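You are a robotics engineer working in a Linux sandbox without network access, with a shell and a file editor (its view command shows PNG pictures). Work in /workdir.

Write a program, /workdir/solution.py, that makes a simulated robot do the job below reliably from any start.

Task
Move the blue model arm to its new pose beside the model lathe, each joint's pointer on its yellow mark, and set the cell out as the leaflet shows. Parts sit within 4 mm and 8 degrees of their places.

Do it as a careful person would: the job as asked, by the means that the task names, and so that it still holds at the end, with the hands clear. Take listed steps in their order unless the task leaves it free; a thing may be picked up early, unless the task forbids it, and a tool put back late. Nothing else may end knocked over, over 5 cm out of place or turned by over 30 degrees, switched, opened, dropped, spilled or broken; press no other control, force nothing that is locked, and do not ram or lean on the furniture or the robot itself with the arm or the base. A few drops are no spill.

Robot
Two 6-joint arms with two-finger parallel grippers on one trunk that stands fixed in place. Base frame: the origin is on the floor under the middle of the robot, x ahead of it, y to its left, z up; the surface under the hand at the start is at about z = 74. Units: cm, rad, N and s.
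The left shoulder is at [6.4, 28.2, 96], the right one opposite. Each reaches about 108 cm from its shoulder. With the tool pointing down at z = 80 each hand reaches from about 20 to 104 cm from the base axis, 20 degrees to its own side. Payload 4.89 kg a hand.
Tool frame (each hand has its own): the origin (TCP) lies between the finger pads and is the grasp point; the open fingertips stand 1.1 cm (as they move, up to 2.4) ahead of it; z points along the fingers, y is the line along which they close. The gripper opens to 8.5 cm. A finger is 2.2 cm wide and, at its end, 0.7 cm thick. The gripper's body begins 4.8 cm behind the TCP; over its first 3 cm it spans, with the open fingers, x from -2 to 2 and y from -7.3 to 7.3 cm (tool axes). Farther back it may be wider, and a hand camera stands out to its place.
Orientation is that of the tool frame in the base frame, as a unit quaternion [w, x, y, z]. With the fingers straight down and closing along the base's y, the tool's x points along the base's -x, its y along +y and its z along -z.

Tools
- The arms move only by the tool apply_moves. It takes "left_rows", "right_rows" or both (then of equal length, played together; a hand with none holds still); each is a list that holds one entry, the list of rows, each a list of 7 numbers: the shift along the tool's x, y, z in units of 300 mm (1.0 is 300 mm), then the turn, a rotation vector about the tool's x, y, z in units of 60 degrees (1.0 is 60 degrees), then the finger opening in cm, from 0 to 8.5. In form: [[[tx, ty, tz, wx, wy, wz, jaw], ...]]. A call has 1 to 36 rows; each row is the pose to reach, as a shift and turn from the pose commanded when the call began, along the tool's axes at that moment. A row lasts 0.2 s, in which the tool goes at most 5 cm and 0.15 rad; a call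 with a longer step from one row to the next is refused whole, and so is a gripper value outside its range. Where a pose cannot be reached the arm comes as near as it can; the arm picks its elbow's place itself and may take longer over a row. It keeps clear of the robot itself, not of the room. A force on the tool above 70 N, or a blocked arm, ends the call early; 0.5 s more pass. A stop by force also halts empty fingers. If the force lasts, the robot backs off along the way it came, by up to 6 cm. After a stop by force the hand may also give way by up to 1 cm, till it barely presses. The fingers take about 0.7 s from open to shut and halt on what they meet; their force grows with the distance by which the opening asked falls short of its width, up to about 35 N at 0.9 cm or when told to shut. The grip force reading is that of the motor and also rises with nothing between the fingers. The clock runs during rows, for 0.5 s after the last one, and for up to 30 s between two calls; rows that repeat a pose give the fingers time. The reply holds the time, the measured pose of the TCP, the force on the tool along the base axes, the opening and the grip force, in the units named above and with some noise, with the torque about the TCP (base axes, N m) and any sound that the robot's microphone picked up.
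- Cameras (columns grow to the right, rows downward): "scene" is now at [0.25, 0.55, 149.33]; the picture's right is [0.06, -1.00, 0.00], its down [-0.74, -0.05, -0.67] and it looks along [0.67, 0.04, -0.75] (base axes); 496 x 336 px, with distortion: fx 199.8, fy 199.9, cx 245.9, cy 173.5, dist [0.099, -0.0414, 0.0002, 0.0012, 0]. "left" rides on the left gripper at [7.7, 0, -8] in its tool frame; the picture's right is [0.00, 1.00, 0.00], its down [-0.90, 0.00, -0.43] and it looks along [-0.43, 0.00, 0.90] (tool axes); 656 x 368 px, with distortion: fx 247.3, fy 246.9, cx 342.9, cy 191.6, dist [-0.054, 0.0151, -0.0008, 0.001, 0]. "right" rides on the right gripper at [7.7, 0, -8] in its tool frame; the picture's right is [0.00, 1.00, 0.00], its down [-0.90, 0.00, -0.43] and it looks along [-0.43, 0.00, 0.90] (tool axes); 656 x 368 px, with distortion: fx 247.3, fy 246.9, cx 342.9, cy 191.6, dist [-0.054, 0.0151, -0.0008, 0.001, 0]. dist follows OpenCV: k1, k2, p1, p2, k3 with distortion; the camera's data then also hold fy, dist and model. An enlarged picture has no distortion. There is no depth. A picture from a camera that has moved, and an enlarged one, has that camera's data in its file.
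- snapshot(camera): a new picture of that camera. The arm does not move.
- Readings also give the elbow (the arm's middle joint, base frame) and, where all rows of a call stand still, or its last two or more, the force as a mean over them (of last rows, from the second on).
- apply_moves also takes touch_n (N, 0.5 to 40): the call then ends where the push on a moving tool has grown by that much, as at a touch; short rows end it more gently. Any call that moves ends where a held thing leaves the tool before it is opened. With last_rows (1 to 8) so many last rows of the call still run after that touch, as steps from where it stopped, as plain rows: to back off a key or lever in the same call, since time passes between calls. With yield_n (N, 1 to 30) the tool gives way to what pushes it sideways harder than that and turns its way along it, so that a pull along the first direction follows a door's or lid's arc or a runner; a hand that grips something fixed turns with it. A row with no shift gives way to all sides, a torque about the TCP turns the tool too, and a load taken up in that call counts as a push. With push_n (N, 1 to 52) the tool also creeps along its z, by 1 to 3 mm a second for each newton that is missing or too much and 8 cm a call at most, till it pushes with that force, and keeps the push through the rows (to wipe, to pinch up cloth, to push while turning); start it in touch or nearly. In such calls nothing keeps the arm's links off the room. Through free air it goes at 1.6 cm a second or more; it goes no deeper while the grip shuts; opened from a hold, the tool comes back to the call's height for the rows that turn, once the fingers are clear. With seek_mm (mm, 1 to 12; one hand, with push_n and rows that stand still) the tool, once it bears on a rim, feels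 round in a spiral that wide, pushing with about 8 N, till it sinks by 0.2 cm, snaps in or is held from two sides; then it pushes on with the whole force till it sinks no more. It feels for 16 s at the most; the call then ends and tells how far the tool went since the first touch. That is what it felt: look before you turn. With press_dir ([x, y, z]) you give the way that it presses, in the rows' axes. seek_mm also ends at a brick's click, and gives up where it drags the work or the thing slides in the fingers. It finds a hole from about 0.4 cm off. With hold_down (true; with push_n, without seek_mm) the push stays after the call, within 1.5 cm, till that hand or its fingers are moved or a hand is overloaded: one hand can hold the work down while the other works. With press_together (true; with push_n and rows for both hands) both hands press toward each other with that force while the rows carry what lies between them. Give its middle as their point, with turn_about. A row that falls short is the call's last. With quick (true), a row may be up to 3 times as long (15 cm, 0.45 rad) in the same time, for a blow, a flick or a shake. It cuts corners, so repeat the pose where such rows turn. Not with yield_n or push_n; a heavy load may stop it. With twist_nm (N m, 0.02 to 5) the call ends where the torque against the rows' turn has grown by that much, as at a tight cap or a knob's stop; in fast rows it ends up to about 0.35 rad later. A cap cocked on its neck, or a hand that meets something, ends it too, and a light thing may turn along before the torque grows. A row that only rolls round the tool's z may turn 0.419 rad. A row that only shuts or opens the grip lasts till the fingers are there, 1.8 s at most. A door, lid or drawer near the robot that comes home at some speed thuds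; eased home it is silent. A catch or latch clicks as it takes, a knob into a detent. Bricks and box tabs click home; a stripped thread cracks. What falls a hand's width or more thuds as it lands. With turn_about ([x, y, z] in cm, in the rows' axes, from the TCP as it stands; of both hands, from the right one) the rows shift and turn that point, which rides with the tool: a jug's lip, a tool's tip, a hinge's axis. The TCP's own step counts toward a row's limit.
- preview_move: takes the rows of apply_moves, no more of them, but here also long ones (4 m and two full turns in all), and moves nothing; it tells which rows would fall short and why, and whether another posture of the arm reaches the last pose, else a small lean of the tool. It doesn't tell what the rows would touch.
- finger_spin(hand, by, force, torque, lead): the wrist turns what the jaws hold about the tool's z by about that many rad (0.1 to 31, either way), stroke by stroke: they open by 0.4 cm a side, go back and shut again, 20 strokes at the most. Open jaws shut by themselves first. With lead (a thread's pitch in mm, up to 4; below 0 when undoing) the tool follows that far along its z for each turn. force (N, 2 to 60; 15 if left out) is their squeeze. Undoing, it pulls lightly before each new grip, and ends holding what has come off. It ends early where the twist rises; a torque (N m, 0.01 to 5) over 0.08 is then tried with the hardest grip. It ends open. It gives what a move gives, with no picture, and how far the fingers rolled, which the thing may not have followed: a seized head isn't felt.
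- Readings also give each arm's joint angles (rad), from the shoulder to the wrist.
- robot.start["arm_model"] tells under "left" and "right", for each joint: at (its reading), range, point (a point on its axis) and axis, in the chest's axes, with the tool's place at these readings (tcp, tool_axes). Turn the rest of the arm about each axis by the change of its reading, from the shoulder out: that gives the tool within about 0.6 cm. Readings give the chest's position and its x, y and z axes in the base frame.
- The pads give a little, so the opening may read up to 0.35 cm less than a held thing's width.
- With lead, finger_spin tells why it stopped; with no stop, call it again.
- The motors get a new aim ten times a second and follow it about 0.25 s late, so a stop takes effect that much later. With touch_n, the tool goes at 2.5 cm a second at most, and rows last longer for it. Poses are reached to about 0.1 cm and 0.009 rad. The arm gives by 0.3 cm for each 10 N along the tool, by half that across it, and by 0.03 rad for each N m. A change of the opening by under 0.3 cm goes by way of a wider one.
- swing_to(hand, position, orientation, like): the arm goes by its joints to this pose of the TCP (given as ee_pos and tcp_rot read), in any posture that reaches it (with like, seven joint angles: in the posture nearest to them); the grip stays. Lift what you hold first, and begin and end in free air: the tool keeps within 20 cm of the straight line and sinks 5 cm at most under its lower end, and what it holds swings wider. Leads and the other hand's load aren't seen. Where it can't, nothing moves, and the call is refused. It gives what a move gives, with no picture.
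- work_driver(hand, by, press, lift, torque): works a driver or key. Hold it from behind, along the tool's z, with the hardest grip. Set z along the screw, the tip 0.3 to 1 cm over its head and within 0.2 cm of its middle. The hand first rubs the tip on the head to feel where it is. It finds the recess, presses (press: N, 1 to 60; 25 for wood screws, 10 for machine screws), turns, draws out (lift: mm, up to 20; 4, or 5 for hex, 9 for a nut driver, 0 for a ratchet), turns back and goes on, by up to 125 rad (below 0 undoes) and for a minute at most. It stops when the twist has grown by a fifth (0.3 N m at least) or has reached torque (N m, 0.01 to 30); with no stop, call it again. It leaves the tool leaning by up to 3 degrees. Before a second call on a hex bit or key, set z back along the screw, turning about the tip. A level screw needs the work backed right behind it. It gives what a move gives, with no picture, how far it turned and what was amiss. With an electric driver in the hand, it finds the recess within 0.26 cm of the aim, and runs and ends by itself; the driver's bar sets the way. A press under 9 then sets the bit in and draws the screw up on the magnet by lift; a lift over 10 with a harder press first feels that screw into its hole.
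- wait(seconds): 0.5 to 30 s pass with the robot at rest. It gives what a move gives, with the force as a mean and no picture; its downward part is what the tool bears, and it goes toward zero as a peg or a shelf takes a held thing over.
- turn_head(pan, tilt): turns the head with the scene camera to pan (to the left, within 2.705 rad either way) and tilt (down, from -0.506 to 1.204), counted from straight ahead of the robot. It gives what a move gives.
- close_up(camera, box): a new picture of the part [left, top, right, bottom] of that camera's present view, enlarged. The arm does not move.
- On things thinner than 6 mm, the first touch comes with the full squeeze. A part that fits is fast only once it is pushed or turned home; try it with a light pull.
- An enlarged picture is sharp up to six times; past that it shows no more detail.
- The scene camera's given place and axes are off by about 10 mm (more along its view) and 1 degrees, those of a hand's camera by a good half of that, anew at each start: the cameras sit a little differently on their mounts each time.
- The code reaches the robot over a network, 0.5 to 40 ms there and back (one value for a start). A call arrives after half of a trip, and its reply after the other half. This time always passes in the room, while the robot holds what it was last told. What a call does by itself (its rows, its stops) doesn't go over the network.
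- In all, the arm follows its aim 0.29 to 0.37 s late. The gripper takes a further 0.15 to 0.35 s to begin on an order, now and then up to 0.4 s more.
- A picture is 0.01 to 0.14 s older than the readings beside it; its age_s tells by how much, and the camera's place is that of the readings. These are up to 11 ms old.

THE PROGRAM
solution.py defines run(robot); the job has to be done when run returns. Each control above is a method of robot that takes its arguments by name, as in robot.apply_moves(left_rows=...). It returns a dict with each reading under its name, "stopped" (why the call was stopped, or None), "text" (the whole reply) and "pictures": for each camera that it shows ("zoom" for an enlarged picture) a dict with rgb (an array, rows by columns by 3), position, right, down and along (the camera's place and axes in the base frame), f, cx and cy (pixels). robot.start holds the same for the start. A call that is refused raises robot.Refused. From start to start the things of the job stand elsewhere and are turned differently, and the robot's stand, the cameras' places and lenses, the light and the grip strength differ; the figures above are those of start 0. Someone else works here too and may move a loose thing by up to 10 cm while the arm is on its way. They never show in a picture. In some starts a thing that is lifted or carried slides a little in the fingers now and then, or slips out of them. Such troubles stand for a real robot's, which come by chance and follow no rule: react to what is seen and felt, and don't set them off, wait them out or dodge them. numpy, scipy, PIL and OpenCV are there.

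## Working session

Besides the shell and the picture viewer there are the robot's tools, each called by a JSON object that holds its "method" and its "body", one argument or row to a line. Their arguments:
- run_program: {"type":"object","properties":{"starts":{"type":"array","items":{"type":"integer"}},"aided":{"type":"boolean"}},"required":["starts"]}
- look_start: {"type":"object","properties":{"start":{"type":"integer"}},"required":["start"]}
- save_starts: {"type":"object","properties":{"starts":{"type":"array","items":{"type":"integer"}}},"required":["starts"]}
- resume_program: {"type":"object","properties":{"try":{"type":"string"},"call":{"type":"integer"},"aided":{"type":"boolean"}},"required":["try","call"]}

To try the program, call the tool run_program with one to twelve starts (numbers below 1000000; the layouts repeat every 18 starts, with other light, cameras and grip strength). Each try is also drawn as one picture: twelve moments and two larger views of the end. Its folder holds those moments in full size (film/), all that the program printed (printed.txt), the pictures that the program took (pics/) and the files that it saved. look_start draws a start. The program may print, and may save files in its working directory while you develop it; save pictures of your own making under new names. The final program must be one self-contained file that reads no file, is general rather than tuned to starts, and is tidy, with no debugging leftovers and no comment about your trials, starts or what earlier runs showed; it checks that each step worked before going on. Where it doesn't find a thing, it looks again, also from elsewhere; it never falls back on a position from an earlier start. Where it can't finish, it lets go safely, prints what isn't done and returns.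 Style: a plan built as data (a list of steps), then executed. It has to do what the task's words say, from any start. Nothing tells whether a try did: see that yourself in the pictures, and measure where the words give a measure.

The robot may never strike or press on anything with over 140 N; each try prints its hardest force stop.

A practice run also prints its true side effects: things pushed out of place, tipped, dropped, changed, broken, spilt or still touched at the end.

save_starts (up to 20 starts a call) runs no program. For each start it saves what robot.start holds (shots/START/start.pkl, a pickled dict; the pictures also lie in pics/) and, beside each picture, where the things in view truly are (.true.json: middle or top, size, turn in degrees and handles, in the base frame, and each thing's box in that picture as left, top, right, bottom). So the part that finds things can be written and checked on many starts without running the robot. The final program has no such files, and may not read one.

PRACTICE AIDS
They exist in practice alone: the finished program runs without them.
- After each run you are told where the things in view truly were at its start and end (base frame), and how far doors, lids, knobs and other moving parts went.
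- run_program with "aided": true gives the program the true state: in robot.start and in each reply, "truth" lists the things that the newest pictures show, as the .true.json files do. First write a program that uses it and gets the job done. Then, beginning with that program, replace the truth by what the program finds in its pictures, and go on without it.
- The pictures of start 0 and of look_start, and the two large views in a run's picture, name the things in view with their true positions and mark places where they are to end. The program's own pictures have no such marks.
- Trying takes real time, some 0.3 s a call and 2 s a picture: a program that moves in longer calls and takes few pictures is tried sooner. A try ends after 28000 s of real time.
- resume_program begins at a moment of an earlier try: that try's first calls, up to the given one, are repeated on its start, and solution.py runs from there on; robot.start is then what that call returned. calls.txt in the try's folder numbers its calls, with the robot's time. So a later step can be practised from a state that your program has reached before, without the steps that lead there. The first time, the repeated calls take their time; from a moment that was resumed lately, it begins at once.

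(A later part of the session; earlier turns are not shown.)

```bash
cd /workdir && cat dev/p1_*.py && cat dev/p9_*.py
```

```text
"""Set out the model cell as its leaflet shows.

Lengths are in cm, angles in degrees, and poses are 4 x 4 matrices.  A part's
own frame has its origin under the middle of its foot and its front toward -y.
"""
import itertools
from collections import Counter
from dataclasses import dataclass, field, replace
from functools import cached_property
from operator import itemgetter

import cv2
import numpy as np
from scipy.sparse import csr_matrix
from scipy.sparse.csgraph import dijkstra
from scipy.spatial import KDTree
from scipy.spatial.distance import cdist
from scipy.spatial.transform import Rotation


class Trouble(Exception):
    """A step did not work; the message says what was seen or felt."""


# ---------------------------------------------------------------- poses

def shift(x=0.0, y=0.0, z=0.0):
    pose = np.eye(4)
    pose[:3, 3] = x, y, z
    return pose


def turn(axis, degrees):
    i, j = {"x": (1, 2), "y": (2, 0), "z": (0, 1)}[axis]
    c, s = np.cos(np.radians(degrees)), np.sin(np.radians(degrees))
    pose = np.eye(4)
    pose[i, i], pose[i, j], pose[j, i], pose[j, j] = c, -s, s, c
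    return pose


def tool_down(yaw):
    """The tool with its fingers straight down; at yaw 0 its camera is on the -x side."""
    return turn("z", yaw) @ np.diag([-1.0, 1, -1, 1])


def nudge(step):
    """The pose of a shift (three numbers) and a rotation vector (three more)."""
    pose = shift(*step[:3])
    pose[:3, :3] = cv2.Rodrigues(np.radians(np.asarray(step[3:6], float)))[0]
    return pose


def step_of(pose):
    """The reverse of nudge."""
    return np.r_[pose[:3, 3], Rotation.from_matrix(pose[:3, :3]).as_rotvec(degrees=True)]


def inverse(pose):
    back = np.eye(4)
    back[:3, :3] = pose[:3, :3].T
    back[:3, 3] = -pose[:3, :3].T @ pose[:3, 3]
    return back


def carry(pose, points):
    """Points of a frame, or of each of many frames, in the frame that it stands in."""
    return np.asarray(points, float) @ pose[..., :3, :3].swapaxes(-1, -2) + pose[..., None, :3, 3]


def apart(one, other):
    """The distance and the angle between two poses."""
    step = step_of(inverse(one) @ other)
    return norm(step[:3]), norm(step[3:])


def within(one, other, distance, angle):
    return all(np.less(apart(one, other), (distance, angle)))


def heading(pose):
    return np.degrees(np.arctan2(pose[1, 0], pose[0, 0]))


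def lean(pose):
    return np.degrees(np.arccos(np.clip(pose[2, 2], -1, 1)))


def wrap(degrees):
    return (degrees + 180.0) % 360.0 - 180.0


def norm(vectors):
    return np.sqrt(dot(vectors, vectors))


def dot(one, other):
    return np.einsum("...i,...i", one, other)


def spread(low, high, pitch):
    """The middles of equal pieces, about pitch long, between low and high."""
    count = max(1, int(round(abs(high - low) / pitch)))
    return low + (high - low) * (np.arange(count) + 0.5) / count


def grid(*ticks):
    return np.stack(np.meshgrid(*ticks, indexing="ij"), -1).reshape(-1, len(ticks))


# ---------------------------------------------------------------- gripping and carrying

@dataclass(eq=False)
class Carry:
    name: str
    hand: Hand
    grasp: Grasp
    goal: np.ndarray
    cost: float


def back_off(thing, grasp, tool=None):
    """The pose from which the open hand slides along its fingers to a grasp, and can rise clear of the thing."""
    tool = thing.tool(grasp) if tool is None else tool
    balls = gripper_balls(grasp.opening)
    rising = (carry(tool, balls[:, :3]) + grid([0], [0], range(0, 20, 2))[:, None]).reshape(-1, 3)
    for distance in range(3, 20):
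        if thing.body.clearance(rising - distance * tool[:3, 2], np.resize(balls[:, 3], len(rising)), ROOMY).min() > 2:
            break
    return tool @ shift(z=-distance)


def access(cell, hand, thing, grasp, others):
    """How much room the open hand has as it slides to a grasp."""
    tool = thing.tool(grasp)
    if ease(hand.side, tool[None])[0] < 4:
        return -np.inf
    tools = stations(straight(hand.side, back_off(thing, grasp), tool))
    far = [other for other in others if other.model is not LATHE]
    return cell.clearance(hand, tools, grasp.opening, far, near=[thing, cell.fixed[0]]).min()


def room_for(thing, others):
    skin = thing.skin(1.0)
    return min(other.body.clearance(skin, np.zeros(len(skin)), 10).min() for other in others)


def lifted(cell, thing, tool):
    """The tool pose at which a thing is held clear of what it stands on, and of the pegs there."""
    pegged = thing.stand[2, 3] > BOARD_HEIGHT + 2 or room_for(thing, [cell.pegs]) < 0.5
    return shift(z=SKIM + PEG_HEIGHT * pegged) @ tool


def best_carry(cell, name, thing, goals, others):
    """The roomiest and lowest way in which one hand takes a thing to one of the goals, or None."""
    ends = [replace(thing, pose=goal) for goal in goals]
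    ends = [end for end in ends
            if room_for(end, [one for one in others if one.body.high[2] > end.stand[2, 3] + PEG_HEIGHT + 0.2]) > TIGHT]
    options = []
    for hand, grasp in itertools.product(cell.hands, thing.model.grasps if ends else ()):
        first = access(cell, hand, thing, grasp, others)
        for end in ends if first > TIGHT else ():
            room = min(first, access(cell, hand, end, grasp, others))
            if room > TIGHT:
                tools = np.array([thing.tool(grasp), end.tool(grasp)])
                merit = room + grasp.merit + min(20, *ease(hand.side, tools)) / 20 - 0.4 * cell.tried[hand, grasp]
                length = norm(np.diff(coordinates(hand.side, tools), axis=0)[0] * STRIDE)
                options.append((length / 25 - merit, merit, hand, grasp, end))
    best = None
    for least, merit, hand, grasp, end in sorted(options, key=itemgetter(0))[:6]:
        if best and best.cost < least + 1.5:
            break
        start, goal = (lifted(cell, one, one.tool(grasp)) for one in (thing, end))
        cost = cell.route(hand, start, goal, grasp.width, others, carry(inverse(thing.tool(grasp)), thing.skin(1.5)))[1]
        ways_in = (cell.route(hand, hand.rest, back_off(one, grasp), grasp.opening, others + [one])[0]
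                   for one in (thing, end))
        if cost / 50 - merit < (best.cost if best else np.inf) and all(ways_in):
            best = Carry(name, hand, grasp, end.pose, cost / 50 - merit)
    return best


def free_stands(cell, thing, others, spots, turns):
    """The thing on each of these spots and in each of these turns where it has level ground and room round it."""
    for spot, turned in itertools.product(spots, turns):
        there = replace(thing, pose=shift(*spot) @ turned)
        skin = carry(inverse(cell.board), there.skin(3))
        foot = (skin[skin[:, 2] < skin[:, 2].min() + 0.3, None] + grid([-1, 1], [-1, 1], [0])).reshape(-1, 3)
        level = over_board(foot).all() or (over_table(foot).all() and room_for(there, cell.ground[:1]) > 1)
        if level and room_for(there, [cell.pegs]) > 1.5 and room_for(there, others) > 3:
            yield there


def resting_places(cell, thing, others, toward):
    """The thing upright, or more nearly so, on the free spots that make the shortest ways to a point."""
    spots = np.vstack([cell.spots([PARKED[0], -1], [PARKED[1], -2]),
                       cell.spots([-45, -37, -29, 29, 37, 45], range(-14, 20, 8))])
    detours = norm(spots - thing.pose[:3, 3]) + norm(spots - toward)
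    yaws = heading(cell.board) + np.array([0, 90, -90, 180][:4 // thing.model.same])
    turns = [turn("z", yaw) @ rest for yaw in yaws for rest in thing.model.rests
             if lean(rest) < max(lean(thing.rest), 1)]
    return itertools.islice(free_stands(cell, thing, others, spots[np.argsort(detours)], turns), 40)


def refuges(cell, hand):
    """Poses close by in which the hand can stand its load and grip it anew, the nearest first."""
    part, others = cell.parts[hand.holds], cell.standing(hand.holds)
    spots = cell.spots(*cell.on_board(part.pose)[:2, 3:] + np.arange(-20, 21, 2))
    spots = spots[np.argsort(norm(spots - part.pose[:3, 3]))]
    for there in free_stands(cell, part, others, spots, [turn("z", heading(part.stand)) @ part.rest]):
        if access(cell, hand, there, hand.grasp, others) > 2 * TIGHT:
            yield there.pose


def relay(cell, name, goals, others, dearest):
    """The first of two carries that together take a part to a goal at less than some cost, or None."""
    thing, best = cell.parts[name], None
    for count, there in enumerate(resting_places(cell, thing, others, goals[0][:3, 3])):
        if count >= 10 and dearest < np.inf:
            break
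        first = best_carry(cell, name, thing, [there.pose @ way for way in same_ways(thing.model)], others)
        second = first and first.cost + 1 < dearest and best_carry(cell, name, there, goals, others)
        if second and first.cost + second.cost + 4 < dearest:
            best, dearest = first, first.cost + second.cost + 4
    return best


def next_carry(cell, name, place):
    """The next carry toward a part's place: straight there, a part that is in the way, or by way of a rest."""
    thing, others = cell.parts[name], cell.standing(name)
    goals = [cell.board @ shift(*place) @ way for way in same_ways(thing.model)]
    direct = best_carry(cell, name, thing, goals, others)
    if direct:
        return direct.cost > 6.5 and relay(cell, name, goals, others, direct.cost) or direct
    for blocker in cell.loose(name):
        rest = cell.standing(name, blocker)
        if best_carry(cell, name, thing, goals, rest):
            moved = cell.parts[blocker]
            for there in resting_places(cell, moved, rest + [thing], moved.pose[:3, 3]):
                aside = best_carry(cell, blocker, moved, [there.pose], rest + [thing])
                if aside and best_carry(cell, name, thing, goals, rest + [there]):
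                    return aside
    return relay(cell, name, goals, others, np.inf)


def grip(cell, hand, name, grasp, slack):
    """Close the hand on a part, looking on the way and before closing that it is still there."""
    def glance(limit):
        before = cell.parts[name]
        seen = track(cell, hand, name, before, slack)
        if not seen:
            lose(cell, name, f"the pictures do not show the {name} where it was")
        cell.parts[name] = seen
        distance, angle = apart(before.tool(grasp), seen.tool(grasp))
        if distance > limit or angle > 10 * limit:
            cell.doubtful.add(name)
            raise Trouble(f"the {name} stands {distance:.1f} cm and {angle:.0f} degrees from where it was seen")

    cell.checked = False
    hand.set_fingers(grasp.opening)
    if not cell.travel(hand, back_off(cell.parts[name], grasp)):
        raise Trouble(f"the {hand.side} hand has no way to the {name}")
    glance(1.0)
    hand.go(back_off(cell.parts[name], grasp))
    hand.grasp, hand.holds = grasp, name
    hand.go(cell.parts[name].tool(grasp), touch_n=12)
    glance(0.5)
    hand.squeeze(grasp.width)
    if not hand.pinches or abs(hand.gap - grasp.width) > 0.4:
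        lose(cell, name, f"the fingers closed to {hand.gap:.1f} cm on the {name}, which is {grasp.width} cm wide")


def release(cell, hand):
    """Open the fingers and draw them back from the part; more steeply if something stands behind them."""
    name, hand.holds, hand.load = hand.holds, None, None
    hand.set_fingers(hand.grasp.opening)
    back = (back_off(cell.parts[name], hand.grasp, hand.aim) - hand.aim)[:3, 3]
    for steeper in (0, 0.4, 0.7, 1):
        way = straight(hand.side, hand.aim, shift(*(1 - steeper) * back + [0, 0, steeper * norm(back)]) @ hand.aim)
        rooms = cell.clearance(hand, stations(way), hand.opening, cell.standing(name, "plinth"))
        if rooms.min() >= min(0, rooms[0]) and hand.glide(way, GENTLE, touch_n=12):
            return
    raise Trouble(f"the {hand.side} hand cannot draw back from the {name}")


def follow_load(cell, hand, thorough):
    """See how the part lies in the fingers now, and tell whether it has slid; mostly it does so along their pads."""
    name, wider = hand.holds, hand.gap - hand.grasp.width
    held = cell.parts[name] = replace(cell.parts[name], pose=hand.pose @ hand.load)
    slack = [0.4, 0.05, 0.6, 0.4, 5, 0.6] if wider < 0.15 else [0.6, 0.3, 0.8, 3, 8, 4]
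    seen = hand.pinches and track(cell, hand, name, replace(held, pivot=inverse(hand.load)), slack, thorough)
    if not seen:
        lose(cell, name, f"the {name} is no longer in the fingers as it was; they are {hand.gap:.1f} cm apart")
    slid = not within(held.pose, seen.pose, 0.35, 2.0)
    if slid or thorough:
        cell.parts[name], hand.load = replace(held, pose=seen.pose), inverse(hand.pose) @ seen.pose
    return slid


def legs_to(cell, hand, goal):
    """Short legs by which the hand takes its load to just over a goal; there are none if there is no way."""
    part = cell.parts[hand.holds]
    over = lifted(cell, replace(part, pose=goal), goal @ inverse(hand.load))
    corners, _ = cell.route(hand, hand.aim, over, hand.gap, cell.standing(hand.holds),
                            carry(inverse(hand.pose), part.skin(1.5)))
    return [leg for one, other in zip([hand.aim, *corners], corners)
            for leg in stations(straight(hand.side, one, other), (5.5, 35))[1:]]


def carry_over(cell, hand, goal, anew):
    """Take the load to just over its goal, looking at it after each leg; the result is the pose that it is over.

    If it is to be gripped anew, has slid far in the fingers or has no way there, it is taken to a refuge instead.
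    """
    for _ in range(6):
        part = cell.parts[hand.holds]
        go_on = not anew and (within(part.tool(hand.grasp), hand.pose, 1.3, 12) or apart(part.pose, goal)[0] < 7)
        close_by = itertools.islice(refuges(cell, hand), 6)
        ends = itertools.chain([goal], close_by) if go_on else itertools.chain(close_by, [goal])
        end, legs = next(((end, legs) for end in ends if (legs := legs_to(cell, hand, end))), (None, []))
        if not legs:
            raise Trouble(f"there is no clear way for the {hand.holds} as it lies in the fingers")
        for leg in legs:
            hand.go(leg, pace=CARRYING)
            if follow_load(cell, hand, leg is legs[-1]):
                break
        else:
            return end
    raise Trouble(f"the {hand.holds} keeps sliding in the fingers")


def set_down(cell, hand, goal):
    """Lower the load to its goal, feeling for the pegs if it comes to rest short of it; tell whether it got down."""
    tool = goal @ inverse(hand.load)
    hand.go(shift(z=hand.aim[2, 3] - tool[2, 3]) @ tool)
    hand.glide(straight(hand.side, hand.aim, shift(z=-0.3) @ tool), GENTLE, touch_n=8)
    if hand.pose[2, 3] - tool[2, 3] > 0.3:
        down = (hand.aim[:3, :3].T @ [0, 0, -1]).tolist()
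        hand.send([hand.aim] * 5, push_n=10, seek_mm=4, press_dir=down)
    cell.parts[hand.holds] = replace(cell.parts[hand.holds], pose=hand.pose @ hand.load)
    return hand.pose[2, 3] - tool[2, 3] < 0.55


def perform(cell, job):
    name, hand = job.name, job.hand
    cell.tried[hand, job.grasp] += 1
    cell.seated.pop(name, None)
    cell.park(cell.other(hand))
    level = lean(cell.parts[name].stand) < 1
    grip(cell, hand, name, job.grasp, [0.5, 0.5, 0, 0, 0, 3] if level else [0.5, 0.5, 0.2, 2, 2, 3])
    review(cell, name)
    part = track(cell, hand, name, cell.parts[name], [0.3, 0.3, 0, 0, 0, 3]) or cell.parts[name]
    cell.parts[name], hand.load = part, inverse(hand.pose) @ part.pose
    for last_go in (False, False, True):
        hand.go(lifted(cell, cell.parts[name], hand.aim))
        follow_load(cell, hand, True)
        if set_down(cell, hand, carry_over(cell, hand, job.goal, last_go)):
            break
    release(cell, hand)
    examine(cell, hand, name)


def set_out(cell, model, place):
    """Make one carry toward getting a part of this kind onto its pegs."""
    cell.park(*cell.hands)
    review(cell)
    names = [name for name in PARTS if PARTS[name] is model and name not in cell.seated]
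    for name in sorted(names, key=lambda name: apart(cell.parts[name].pose, cell.board @ shift(*place))[0]):
        if name in cell.doubtful or within(cell.parts[name].pose, cell.board @ shift(*place), 0.6, 181):
            examine(cell, cell.nearer(cell.parts[name].pose[:3, 3]), name)
            cell.park(*cell.hands)
        if name in cell.seated:
            return None
        job = next_carry(cell, name, place)
        if job:
            return perform(cell, job)
    raise Trouble(f"neither hand has a clear way to take the {model.name} to its place")


def let_go(cell):
    """Put down what is held, and bring both hands clear."""
    for hand in sorted(cell.hands, key=lambda hand: hand.grasp in BASE_GRASPS):
        if hand.load is not None:
            name = hand.holds
            if hand.pinches:
                hand.glide(straight(hand.side, hand.aim, shift(z=BOARD_HEIGHT - 1.7 - (hand.aim @ hand.load)[2, 3])
                                    @ hand.aim), GENTLE, touch_n=6)
            cell.parts[name] = replace(cell.parts[name], pose=hand.pose @ hand.load)
            cell.missing.add(name)
        if hand.holds:
            release(cell, hand)


# ---------------------------------------------------------------- the model arm's joints

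ON_MARK = 4.0       # how many degrees a pointer may stand off its mark


def read_marks(cell):
    """Read where the yellow mark stands on each of the arm's dials."""
    hand = cell.hands[1]
    cell.park(cell.other(hand))
    arm, others = cell.parts["arm"], cell.standing("arm")
    for azimuth, elevation in ((0, 25), (-90, 55), (180, 60), (90, 55), (-130, 60), (130, 60), (25, 35), (-25, 35)):
        view = len(cell.marks) < len(JOINTS) and cell.look(hand, arm.skin(2), azimuth, elevation, 28)
        if view:
            seen = fit(arm, [view], others, [0.2, 0.2, 0.1, 0, 0, 0, 1, 2, 2, 4], [0.4, 0.25, 0.15])[0]
            for joint in set(range(len(JOINTS))) - cell.marks.keys():
                dial = cell.shoot(cell.cameras[hand], dial_ring(seen, joint, range(0, 360, 30)))
                mark = read_dial(seen, joint, dial, others) if dial else None
                cell.marks.update({} if mark is None else {joint: mark})
    if len(cell.marks) < len(JOINTS):
        raise Trouble("not every dial shows its yellow mark")


def cramp(cell, seen):
    """Note that there is too little room round the arm, and break off."""
    cell.cramped = True
    raise Trouble(seen)


def make_room(cell):
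    """Take the part that stands nearest to the arm, if one is near it, farther away."""
    def away(thing):
        return apart(thing.pose, cell.parts["arm"].pose)[0]

    cell.cramped = False
    cell.park(*cell.hands)
    for name in sorted(PARTS.keys() - {"plinth", "arm"}, key=lambda name: away(cell.parts[name])):
        part, others = cell.parts[name], cell.standing(name)
        for there in resting_places(cell, part, others, part.pose[:3, 3]) if away(part) < 28 else ():
            job = away(there) > 30 and best_carry(cell, name, part, [there.pose], others)
            if job:
                return perform(cell, job)
    raise Trouble("there is no part near the arm that a hand could take away")


def steady_base(cell):
    """Hold the arm's base with one hand, so that it stays on its pegs; the other hand is returned."""
    for hand in cell.hands:
        if hand.holds:
            return cell.other(hand)
    hand = cell.hands[0]
    cell.park(cell.other(hand))
    rooms = [access(cell, hand, cell.parts["arm"], grasp, cell.standing("arm", "plinth")) for grasp in BASE_GRASPS]
    room, grasp = max(zip(rooms, BASE_GRASPS), key=lambda option: option[0] + option[1].merit * (option[0] > TIGHT))
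    if room < TIGHT:
        cramp(cell, "the hand has no room to hold the arm's base")
    grip(cell, hand, "arm", grasp, [0.2, 0.2, 0.1])
    return cell.other(hand)


def between(path, pitch):
    """Joint angles all along a path, at most pitch apart."""
    return np.vstack([np.linspace(one, other, 2 + int(np.abs(other - one).max() / pitch))
                      for one, other in zip(path, path[1:])])


def joint_path(cell, goal):
    """Joint angles that take the arm to a goal clear of everything, with its shoulder raised if need be."""
    arm, others = cell.parts["arm"], cell.standing("arm", "plinth")
    paths = [[arm.angles, goal]]
    for lift, short in itertools.product((30, 45), (10, 7, 0)):
        early = goal - [short * np.sign(goal[0] - arm.angles[0]), 0, 0, 0]
        paths.append([arm.angles, np.r_[arm.angles[0], goal[1] - lift, goal[2:]], early - [0, lift, 0, 0], early, goal])
    wanted = min(0.9, room_for(arm, others) - 0.1)
    for path in paths:
        if all(room_for(replace(arm, angles=angles), others) > wanted for angles in between(path, 5)):
            return path
    return None


def best_lead(cell, hand, grasps, path):
    """The roomiest of the grasps by which a hand can lead the arm along a path, or None."""
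    others = cell.standing("arm")
    arms = [replace(cell.parts["arm"], angles=angles) for angles in between(path, 8)]
    options = []
    for grasp in grasps:
        tools = np.array([arm.tool(grasp) for arm in arms])
        room = min(access(cell, hand, arms[0], grasp, others), access(cell, hand, arms[-1], grasp, others),
                   cell.clearance(hand, tools, grasp.width, others).min())
        if room > TIGHT:
            options.append((room + grasp.merit, grasp))
    return max(options, key=itemgetter(0))[1] if options else None


def turn_joints(cell, joints):
    """Make one stroke toward getting these joints onto their marks, and measure what it did."""
    hand = steady_base(cell)
    angles, marks = cell.parts["arm"].angles, np.array([cell.marks[joint] for joint in range(len(JOINTS))])
    wrist = joints == [3]
    led = np.isin(range(len(JOINTS)), joints)
    path = joint_path(cell, np.where(led, marks, angles)) or joint_path(cell, np.r_[marks[:3], angles[3]])
    if not path:
        cramp(cell, "the arm cannot get to its marks without touching something")
    grasp = best_lead(cell, hand, HAND_GRASPS if wrist else FOREARM_GRASPS, path)
    while not grasp and len(path) == 2 and np.abs(path[1] - path[0]).max() > 20:
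        path[1] = (path[0] + path[1]) / 2
        grasp = best_lead(cell, hand, HAND_GRASPS if wrist else FOREARM_GRASPS, path)
    if not grasp:
        cramp(cell, "the hand has no room to move the arm")
    grip(cell, hand, "arm", grasp, [0.15, 0.15, 0.1, 0, 0, 0, 1, 1, 1, 3])
    lead(cell, hand, path[1:], np.array([0, 0, 0, 1]) if wrist else np.array([1, 1, 1, 0]))
    release(cell, hand)
    examine(cell, hand, "arm")


def lead(cell, hand, path, free):
    """Move the gripped link so that the free joints go through the angles of a path."""
    arm, link = cell.parts["arm"], hand.grasp.link
    on_link = inverse(arm.links[link]) @ hand.aim
    for corner in path:
        start, step = cell.parts["arm"].angles, free * (corner - cell.parts["arm"].angles)

        def way(parts):
            return np.array([arm.pose @ arm_links(start + part * step)[link] @ on_link for part in parts])

        reached = hand.glide(way, GENTLE, touch_n=40)
        parts = np.linspace(0, 1, 50)
        part = 1 if reached else parts[np.argmin([sum(apart(pose, hand.pose)) for pose in way(parts)])]
        cell.parts["arm"] = replace(arm, angles=start + part * step)
        if not reached:
            cell.doubtful.add("arm")
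            raise Trouble(f"the arm's joints would not go on; the hand felt {norm(hand.force):.0f} N")


def on_marks(cell, joints):
    return all(joint in cell.marks and abs(cell.parts["arm"].angles[joint] - cell.marks[joint]) < ON_MARK
               for joint in joints)


def free_base(cell):
    let_go(cell)
    cell.park(cell.hands[0])
    examine(cell, cell.hands[1], "arm")


def check_all(cell):
    """Look at the parts once more, and leave the hands at rest; the arm sits right only if the plinth does."""
    for name in sorted(PARTS.keys() - {"plinth"}, key=lambda name: cell.parts[name].pose[1, 3]):
        hand = cell.nearer(cell.parts[name].pose[:3, 3])
        cell.park(cell.other(hand))
        examine(cell, hand, name)
    cell.park(*cell.hands)
    cell.checked = True


# ---------------------------------------------------------------- the plan

@dataclass(eq=False)
class Step:
    aim: str
    done: callable      # tells from what has been seen whether the aim is reached
    act: callable       # one go at it
    goes: int = 6       # how many goes in a row it gets


def seating(aim, model, index=0):
    place = model.places[index]
    return Step(aim, lambda cell: place in cell.seated.values(), lambda cell: set_out(cell, model, place), 14)


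def turning(aim, *joints):
    return Step(aim, lambda cell: on_marks(cell, joints), lambda cell: turn_joints(cell, list(joints)), 8)


PLAN = [
    Step("find the board", lambda cell: cell.calibrated, survey, 3),
    Step("find the parts", lambda cell: not cell.missing, find_missing, 3),
    seating("set the plinth on its pegs", PLINTH),
    seating("set the arm on the plinth", ARM),
    Step("read the yellow marks", lambda cell: len(cell.marks) == len(JOINTS), read_marks, 3),
    Step("make room round the arm", lambda cell: not cell.cramped, make_room),
    turning("turn the shoulder and the elbow to their marks", 1, 2),
    turning("turn the wrist to its mark", 3),
    turning("swing the arm to the lathe", 0, 1, 2),
    Step("let go of the arm", lambda cell: not any(hand.holds for hand in cell.hands), free_base),
    seating("set the station on its pegs", STATION),
    seating("set the drill on its pegs", DRILL),
    seating("set the magazine on its pegs", MAGAZINE),
    seating("set the right fence on its pegs", FENCE, 0),
    seating("set the left fence on its pegs", FENCE, 1),
    Step("look the cell over", lambda cell: cell.checked, check_all, 3),
]


def attempt(cell, aim, act):
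    """Tell whether an act ran to its end; whatever breaks it off, the hands must still get to let go."""
    try:
        act(cell)
    except Exception as trouble:
        print(f"{aim}: {trouble}")
        return False
    return True


def stand_clear(cell):
    let_go(cell)
    cell.park(*cell.hands)


def run(robot):
    cell = Cell(robot)
    goes = Counter()
    for _ in range(8 * len(PLAN)):
        step = next((step for step in PLAN if not step.done(cell)), None)
        if not step or goes[step] == step.goes:
            break
        if not attempt(cell, step.aim, step.act):
            any(attempt(cell, "let go", let_go) for _ in range(3))
        goes[step] = 0 if step.done(cell) else goes[step] + 1
    any(attempt(cell, "stand clear", stand_clear) for _ in range(3))
    left = [step.aim for step in PLAN if not step.done(cell)]
    print("Not done: " + "; ".join(left) if left else "The cell is set out.")
```

```bash
cd /workdir && cat dev/p2_*.py dev/p3_*.py
```

```text
# ---------------------------------------------------------------- solids

@dataclass(eq=False)
class Solid:
    """A box, or a cylinder round its own z, on one link of a thing."""
    colour: str
    pose: np.ndarray
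    half: np.ndarray
    round: bool
    link: int = 0
    fine: float = 0.0       # how many pixels a cm a picture needs to show its edges
    taper: tuple = (0, 0)   # by what part a box's x and y shrink from its middle to its top

    def edges(self, eye, pitch):
        """Points on the edges and on the outline seen from eye, and points a little further on."""
        marks = []
        if self.round:
            radius, _, half = self.half
            for a, z in grid(spread(0, 2 * np.pi, min(pitch / radius, 0.6)), [-half, half]):
                marks.append([radius * np.cos(a), radius * np.sin(a), z, -np.sin(a), np.cos(a), 0])
            x, y, _ = carry(inverse(self.pose), [eye])[0]
            if np.hypot(x, y) > 1.5 * radius:
                sides = np.arctan2(y, x) + np.arccos(radius / np.hypot(x, y)) * np.array([-1, 1])
                for a, z in grid(sides, spread(-half, half, pitch)):
                    marks.append([radius * np.cos(a), radius * np.sin(a), z, 0, 0, 1])
        else:
            for axis in np.flatnonzero(self.half > 0.2):
                along = spread(0.1 - self.half[axis], self.half[axis] - 0.1, pitch)
                sides = [along if i == axis else [-h, h] for i, h in enumerate(self.half)]
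                marks += [[*point, *np.eye(3)[axis]] for point in grid(*sides)]
        marks = np.array(marks)
        pairs = np.stack([marks[:, :3], marks[:, :3] + 0.01 * marks[:, 3:]], 1)
        pairs[..., :2] *= 1 - pairs[..., 2:] / self.half[2] * self.taper
        return carry(self.pose, pairs)

    def skin(self, pitch):
        """Points all over the surface."""
        points = grid(*[np.linspace(-h, h, int(np.ceil(2 * h / pitch)) + 1) for h in self.half])
        points = points[(np.abs(points) >= self.half - 1e-9).any(1)]
        if self.round:
            flat = points[:, :2]
            flat *= (np.abs(flat).max(1) / np.maximum(norm(flat), 1e-9))[:, None]
        return carry(self.pose, points)


def bounds(span):
    """A span is a pair of bounds, or a width about zero."""
    return (-span / 2, span / 2) if np.isscalar(span) else span


def box(colour, xs, ys, zs, frame=np.eye(4), **more):
    low, high = np.array([bounds(xs), bounds(ys), bounds(zs)], float).T
    return Solid(colour, frame @ shift(*(low + high) / 2), (high - low) / 2, False, **more)


def rod(colour, radius, axis, span, at=(0, 0, 0), **more):
    low, high = bounds(span)
    onto = {"x": turn("y", 90), "y": turn("x", -90), "z": np.eye(4)}[axis]
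    pose = shift(*at) @ onto @ shift(z=(low + high) / 2)
    return Solid(colour, pose, np.array([radius, radius, (high - low) / 2]), True, **more)


class Body:
    """Solids, each standing where its link does."""

    def __init__(self, solids, links):
        poses = np.array([links[solid.link] @ solid.pose for solid in solids])
        self.back = np.linalg.inv(poses)
        self.half = np.array([solid.half for solid in solids])[:, None]
        self.round = np.array([solid.round for solid in solids])[:, None]
        self.taper = np.array([solid.taper for solid in solids])[:, None]
        reach = (np.abs(poses[:, :3, :3]) @ self.half.swapaxes(1, 2))[..., 0]
        self.low, self.high = (poses[:, :3, 3] - reach).min(0), (poses[:, :3, 3] + reach).max(0)
        self.middle, self.radius = (self.low + self.high) / 2, norm(self.high - self.low) / 2

    def clearance(self, centres, radii, enough):
        """The distance from each of the balls to the body, up to enough."""
        gaps = np.full(len(centres), float(enough))
        near = norm(centres - np.clip(centres, self.low, self.high)) - radii < enough
        if near.any():
            local = carry(self.back, centres[near])
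            out = np.abs(local) - self.half
            out[..., 0] = np.where(self.round, norm(local[..., :2]) - self.half[..., 0], out[..., 0])
            out[..., 1] = np.where(self.round, out[..., 0].clip(max=0), out[..., 1])
            distance = norm(out.clip(min=0)) + out.max(-1).clip(max=0)
            gaps[near] = (distance.min(0) - radii[near]).clip(max=enough)
        return gaps

    def entries(self, eye, points, swell=0.0):
        """For each solid, the part of the way from eye to each point at which it is met; else inf."""
        origin = carry(self.back, [eye])
        way = carry(self.back, points) - origin + 1e-9
        half = self.half.copy()
        half[..., :2] *= 1 - self.taper
        half = np.maximum(half + swell, 1e-3)
        one, other = (-half - origin) / way, (half - origin) / way
        first, last = np.minimum(one, other), np.maximum(one, other)
        a, b = dot(way[..., :2], way[..., :2]), dot(way[..., :2], origin[..., :2])
        square = b * b - a * (dot(origin[..., :2], origin[..., :2]) - half[..., 0] ** 2)
        root = np.sqrt(square.clip(min=0))
        first = np.maximum(first.max(-1), np.where(self.round, (-b - root) / a, -np.inf))
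        last = np.minimum(last.min(-1), np.where(self.round, (-b + root) / a, np.inf))
        return np.where((first < last) & (last > 0), first, np.inf)

    def reached(self, eye, points, swell=0.0):
        """The part of the way from eye to each point at which the body is met; else inf."""
        rays, middle = points - eye, self.middle - eye
        near = dot(middle, middle) - (rays @ middle) ** 2 / dot(rays, rays) < (self.radius + 0.5) ** 2
        parts = np.full(len(points), np.inf)
        parts[near] = self.entries(eye, points[near], swell).min(0)
        return parts

    def hides(self, eye, points, swell):
        return self.reached(eye, points, swell) < 1


# ---------------------------------------------------------------- the things of the cell

JOINTS = ("turret", "shoulder", "elbow", "wrist")
DETENT = 15.0
FOLDED = (0, -30, 60, 15)   # the joint angles from which a search for the model arm sets out
DIALS = ((2.42, 0, 2.2), (0, 1.54, 1.72), (1.42, 1.33, 0), (1.1, 1.0, 0))    # what each pointer points at, on its link
PEG_HEIGHT = 1.1


def arm_links(angles):
    """The poses of the model arm's five links in the frame of its base."""
    turret = turn("z", angles[0])
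    upper = turret @ shift(z=6.0) @ turn("y", angles[1])
    fore = upper @ shift(z=10.5) @ turn("y", angles[2])
    hand = fore @ shift(x=9.5) @ turn("y", angles[3])
    return np.array([np.eye(4), turret, upper, fore, hand])


@dataclass(eq=False)
class Grasp:
    tool: np.ndarray        # the tool's pose on the link
    width: float
    opening: float
    link: int = 0
    merit: float = 0.0      # how many cm of clearance it is worth over the other grasps


@dataclass(eq=False)
class Sign:
    """A mark that tells how a thing is turned: a point on it, one beside it, and how their tones differ."""
    on: tuple
    beside: tuple
    differs: np.ndarray
    link: int = 0


BRIGHTER, DARKER = np.array([1.1, 1.1, 1.1]), np.array([-2.5, -2.5, -2.5])
REDDER = np.array([3.0, 0, -3.0])


@dataclass(eq=False)
class Model:
    name: str
    solids: list
    foot: tuple = (0, 0)    # its size in x and y
    places: tuple = ()      # where it belongs on the board
    signs: list = field(default_factory=list)
    grasps: list = field(default_factory=list)
    alike: int = 1          # in how many turns about z its outline is much the same
    same: int = 1           # in how many it is quite the same
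    rests: tuple = (np.eye(4),)     # the poses in which it can lie on level ground


@dataclass(eq=False, frozen=True)
class Thing:
    model: Model
    pose: np.ndarray
    angles: tuple = FOLDED
    pivot: np.ndarray = None    # the frame on it along and about which it is varied, if that is not its stand

    @cached_property
    def rest(self):
        """That one of its rests which it is nearest to."""
        return min(self.model.rests, key=lambda rest: lean(self.pose @ inverse(rest)))

    @cached_property
    def stand(self):
        """The frame of the ground on which it would rest."""
        return self.pose @ inverse(self.rest)

    @cached_property
    def links(self):
        return self.pose @ arm_links(self.angles)

    @cached_property
    def body(self):
        return Body(self.model.solids, self.links)

    def skin(self, pitch):
        return np.vstack([carry(self.links[s.link], s.skin(pitch)) for s in self.model.solids])

    def varied(self, step):
        """The thing after a shift (three numbers), a turn (three) and a move of its joints (four)."""
        pivot = inverse(self.rest) if self.pivot is None else self.pivot
        return replace(self, pose=self.pose @ pivot @ nudge(step) @ inverse(pivot), angles=self.angles + step[6:10])

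    def freedom(self, slack):
        """How far it may be off in each of those ten ways; only the model arm has joints."""
        slack = slack if self.model.solids[-1].link else slack[:6]
        return np.r_[slack, np.zeros(10 - len(slack))]

    def tool(self, grasp):
        return self.links[grasp.link] @ grasp.tool


def top_grasps(height, width, opening, yaws, along=(0,), tilts=(0,), merit=0.0):
    """Grasps from above, also off the middle and leaning about the line of closing."""
    return [Grasp(shift(z=height) @ turn("z", yaw) @ shift(x=x) @ turn("y", tilt) @ tool_down(0),
                  width, opening, merit=merit - abs(x) / 3 - abs(tilt) / 30)
            for yaw in yaws for x in along for tilt in tilts]


def limb_grasps(link, point, tilts, width, opening):
    """Grasps across a link of the model arm; the first of the tilts is the best."""
    return [Grasp(shift(*point) @ turn("y", tilt) @ tool_down(yaw), width, opening, link,
                  merit=-abs(tilt - tilts[0]) / 40 - 0.5 * (link == 2 and yaw == 0))
            for tilt in tilts for yaw in (180, 0)]


PLINTH = Model("plinth", [
    box("dark", 5.6, 5.6, (0, 2.2)),
    box("dark", 5.6, 5.6, (0.94, 0.96), fine=20),
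    rod("grey", 0.4, "z", (2.2, 3.15), (-1.5, 0, 0), fine=20),
    rod("grey", 0.25, "z", (2.2, 3.2), (1.5, 0, 0), fine=20),
], (5.6, 5.6), [(7.5, -8.5, 0)], [Sign((0, -2.52, 2.2), (x, -2.4, 2.2), BRIGHTER) for x in (-1, 1)],
    top_grasps(2.3, 5.6, 7.6, (0, 90, 180, 270), tilts=(0, -15, 15)), alike=4)

ARM = Model("arm", [
    rod("blue", 2.8, "z", (0, 2.2)),
    rod("blue", 1.95, "z", (2.2, 3.2), link=1),
    box("blue", 2.4, 2.65, (3.2, 6), link=1, fine=np.inf),
    rod("blue", 2.1, "y", 3.0, (0, 0, 6), link=1),
    rod("dark", 1.28, "y", 3.6, (0, 0, 6), link=1),
    box("blue", 2.2, 2.0, (0, 10.5), link=2, taper=(0.135, 0)),
    rod("blue", 1.78, "y", 2.6, (0, 0, 10.5), link=2),
    rod("dark", 0.98, "y", 3.2, (0, 0, 10.5), link=2),
    box("blue", 1.58, 1.6, (0, 9.5), turn("y", 90), link=3, taper=(0.175, 0)),
    box("light", (-3.6, 0), 1.4, 1.85, link=3),
    rod("blue", 1.4, "y", 1.9, (9.5, 0, 0), link=3),
    rod("dark", 0.66, "y", 2.5, (9.5, 0, 0), link=3),
    rod("blue", 0.65, "x", (0, 2.7), link=4),
    rod("dark", 0.78, "x", (2.7, 3.9), link=4),
    rod("grey", 1.08, "x", (3.9, 4.3), link=4),
], (5.6, 5.6), [(7.5, -8.5, 2.2)], [Sign((0, -2.8, 0.85), (x, -2.62, 0.85), REDDER) for x in (-1, 1)],
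    limb_grasps(2, (0, 0, 5.2), (52, 42, 62, -10, -30), 2.0, 4.2)
    + [Grasp(turn("z", yaw) @ shift(0, -0.9, 2.5) @ turn("x", tilt) @ tool_down(270), 5.6, 7.2, merit=-1.0)
       for yaw in range(0, 360, 10) for tilt in (45, 55, 62)])
BASE_GRASPS = [Grasp(turn("z", yaw) @ shift(0, -0.9, 2.1) @ turn("x", tilt) @ tool_down(90), 5.6, 8.0,
                     merit=-abs(yaw + 30) / 20) for yaw, tilt in ((-30, 57), (-42, 56), (-15, 60), (0, 60))]
FOREARM_GRASPS = limb_grasps(3, (6.0, 0, 0.9), (-25, -35, -15, -45, -55), 1.6, 4.0)
HAND_GRASPS = [replace(grasp, tool=grasp.tool @ shift(z=-1))
               for grasp in limb_grasps(4, (3.5, 0, 0), (-20, -5, -35, 10, 25), 2.1, 4.0)]

STATION = Model("station", [
    box("light", 4.8, 6.4, (0, 5.84)),
    box("grey", 5.0, 6.6, (5.84, 6.0)),
    box("grey", 3.8, (-3.22, -3.2), (0.9, 4.2), fine=np.inf),
    box("dark", (-1.16, 0.18), 5.16, (6.0, 6.38)),
    rod("light", 0.88, "z", (6.0, 6.28), (1.3, 1.23, 0)),
    box("yellow", (1.43, 1.7), (-3.1, -1.6), (6.0, 7.8)),
], (4.8, 6.4), [(15, -2.5, 0)], [Sign((x, -2.35, 7.2), (1.3, -0.6, 6.0), REDDER) for x in (1.43, 1.7)],
    top_grasps(4.5, 5.0, 7.0, (90, 270), tilts=(0, -20, 20))
    + top_grasps(4.5, 6.6, 8.5, (0, 180), tilts=(0, -20, 20), merit=-0.5), alike=2)

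DRILL = Model("drill", [
    box("grey", 5.4, 10, (0, 16.5)),
    box("dark", (-2.72, -2.7), 8.6, (7.6, 12.5), fine=np.inf),
    box("light", (-2.72, -2.7), 9.2, (1.3, 5.8), fine=np.inf),
], (5.4, 10), [(16.5, 8.8, 0)],
    [Sign((-0.2, -5, 10.2), (-0.2, -5, 14), REDDER), Sign((-2.72, 0, 11.6), (-2.72, 0, 14.5), DARKER / 2)],
    top_grasps(13.7, 5.4, 7.6, (90, 270), tilts=(0, -15, 15)), alike=2)

MAGAZINE = Model("magazine", [
    box("dark", 4, 4, (0, 1.2)),
    rod("grey", 0.87, "z", (1.2, 5.8)),
    *[rod("grey", 0.18, "z", (1.2, 7), (x, y, 0)) for x in (-0.89, 0.89) for y in (-0.89, 0.89)],
], (4, 4), [(-2, -10.5, 0)],
    [Sign((0, y, 1.2), (x, 1.2 * y, 1.2), DARKER) for y in (-1.25, 1.25) for x in (-0.8, 0.8)],
    top_grasps(5.2, 2.1, 4.4, (0, 90, 180, 270), tilts=(0, -20, 20)), alike=4, same=2)

# A fence that has fallen flat can be gripped only by its foot, and so is first stood on its edge.
FLAT = [shift(0.5 * side) @ turn("y", 95 * side) @ shift(-1.1 * side, 0, -0.95) for side in (1, -1)]
ON_EDGE = [shift(0, 0.5 * side, 5) @ turn("x", 90 * side) for side in (1, -1)]
FOOT_GRASPS = [Grasp(turn("z", side) @ shift(0.25, 0, 0.475) @ turn("y", 90) @ turn("z", yaw) @ turn("y", tilt)
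                     @ shift(1.1 * np.sign(-tilt), 0, 2.5) @ tool_down(0), 0.95, 3.4, merit=-abs(tilt) / 30)
               for side in (0, 180) for yaw in (90, 270) for tilt in (-25, 25, -45, 45)]
FENCE = Model("fence", [
    box("yellow", 2.2, 10, (0, 0.95)),
    box("yellow", 0.6, 10, (8.4, 10)),
    box("yellow", 0.6, (-5, -4.44), (0.95, 8.4)),
    box("yellow", 0.6, (4.44, 5), (0.95, 8.4)),
], (2.2, 10), [(20.5, -8, 0), (-19.37, -8, 0)],
    grasps=top_grasps(9.2, 0.6, 3.0, (90, 270), along=(0, -2, 2), tilts=(0, -20, 20))
    + top_grasps(9.2, 0.6, 3.0, (90, 270), tilts=(-35, 35, -50, 50), merit=-1.0)
    + top_grasps(10.3, 0.6, 2.0, (90, 270), tilts=(0, -20, 20), merit=-2.0) + FOOT_GRASPS,
    alike=2, same=2, rests=(np.eye(4), *FLAT, *ON_EDGE))

PARTS = {"drill": DRILL, "arm": ARM, "first fence": FENCE, "second fence": FENCE,      # the biggest first
         "station": STATION, "plinth": PLINTH, "magazine": MAGAZINE}
FLAT_ON_BOARD = (PLINTH, STATION, DRILL, MAGAZINE, FENCE)

# What is fixed stands in the board's frame, whose origin is the middle of its top.
BOARD = Model("board", [box("board", 44, 30, (-1.2, 0))])
BOARD_HEIGHT = 75.2
PARKED, PARKED_RADIUS = (-10.5, -8), 3.03
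TALLEST = 19.0
TABLE = Model("table", [box("table", 130, (-22, 50), (-4, -1.2))])
PEGS = Model("pegs", [box("grey", 0.8, 0.75 * model.foot[1], (0, PEG_HEIGHT), shift(*place))
                      for model in FLAT_ON_BOARD for place in model.places])
LATHE = Model("lathe", [
    box("light", (-19, 10), (5.4, 14.6), (0, 6.8)),
    box("light", (-19, -8.6), (5.3, 14.6), (6.8, 14.3)),
    box("light", (0.5, 10), (5.3, 14.6), (6.8, 14.3)),
    box("grey", (-8.6, 0.5), (8.5, 14.8), (6.8, 14.2)),
])
LEAFLET = Model("leaflet", [
    box("table", 46, (20, 44), (-1.2, 9.8)),
    box("light", 42, (0, 1), (0, 33), shift(0, 22, 9.8) @ turn("x", -36)),
])


def over_board(points):
    return (np.abs(points[:, :2]) < (22, 15)).all(1)


def over_table(points):
    return (np.abs(points[:, 0]) < 64) & (points[:, 1] > -22)
```

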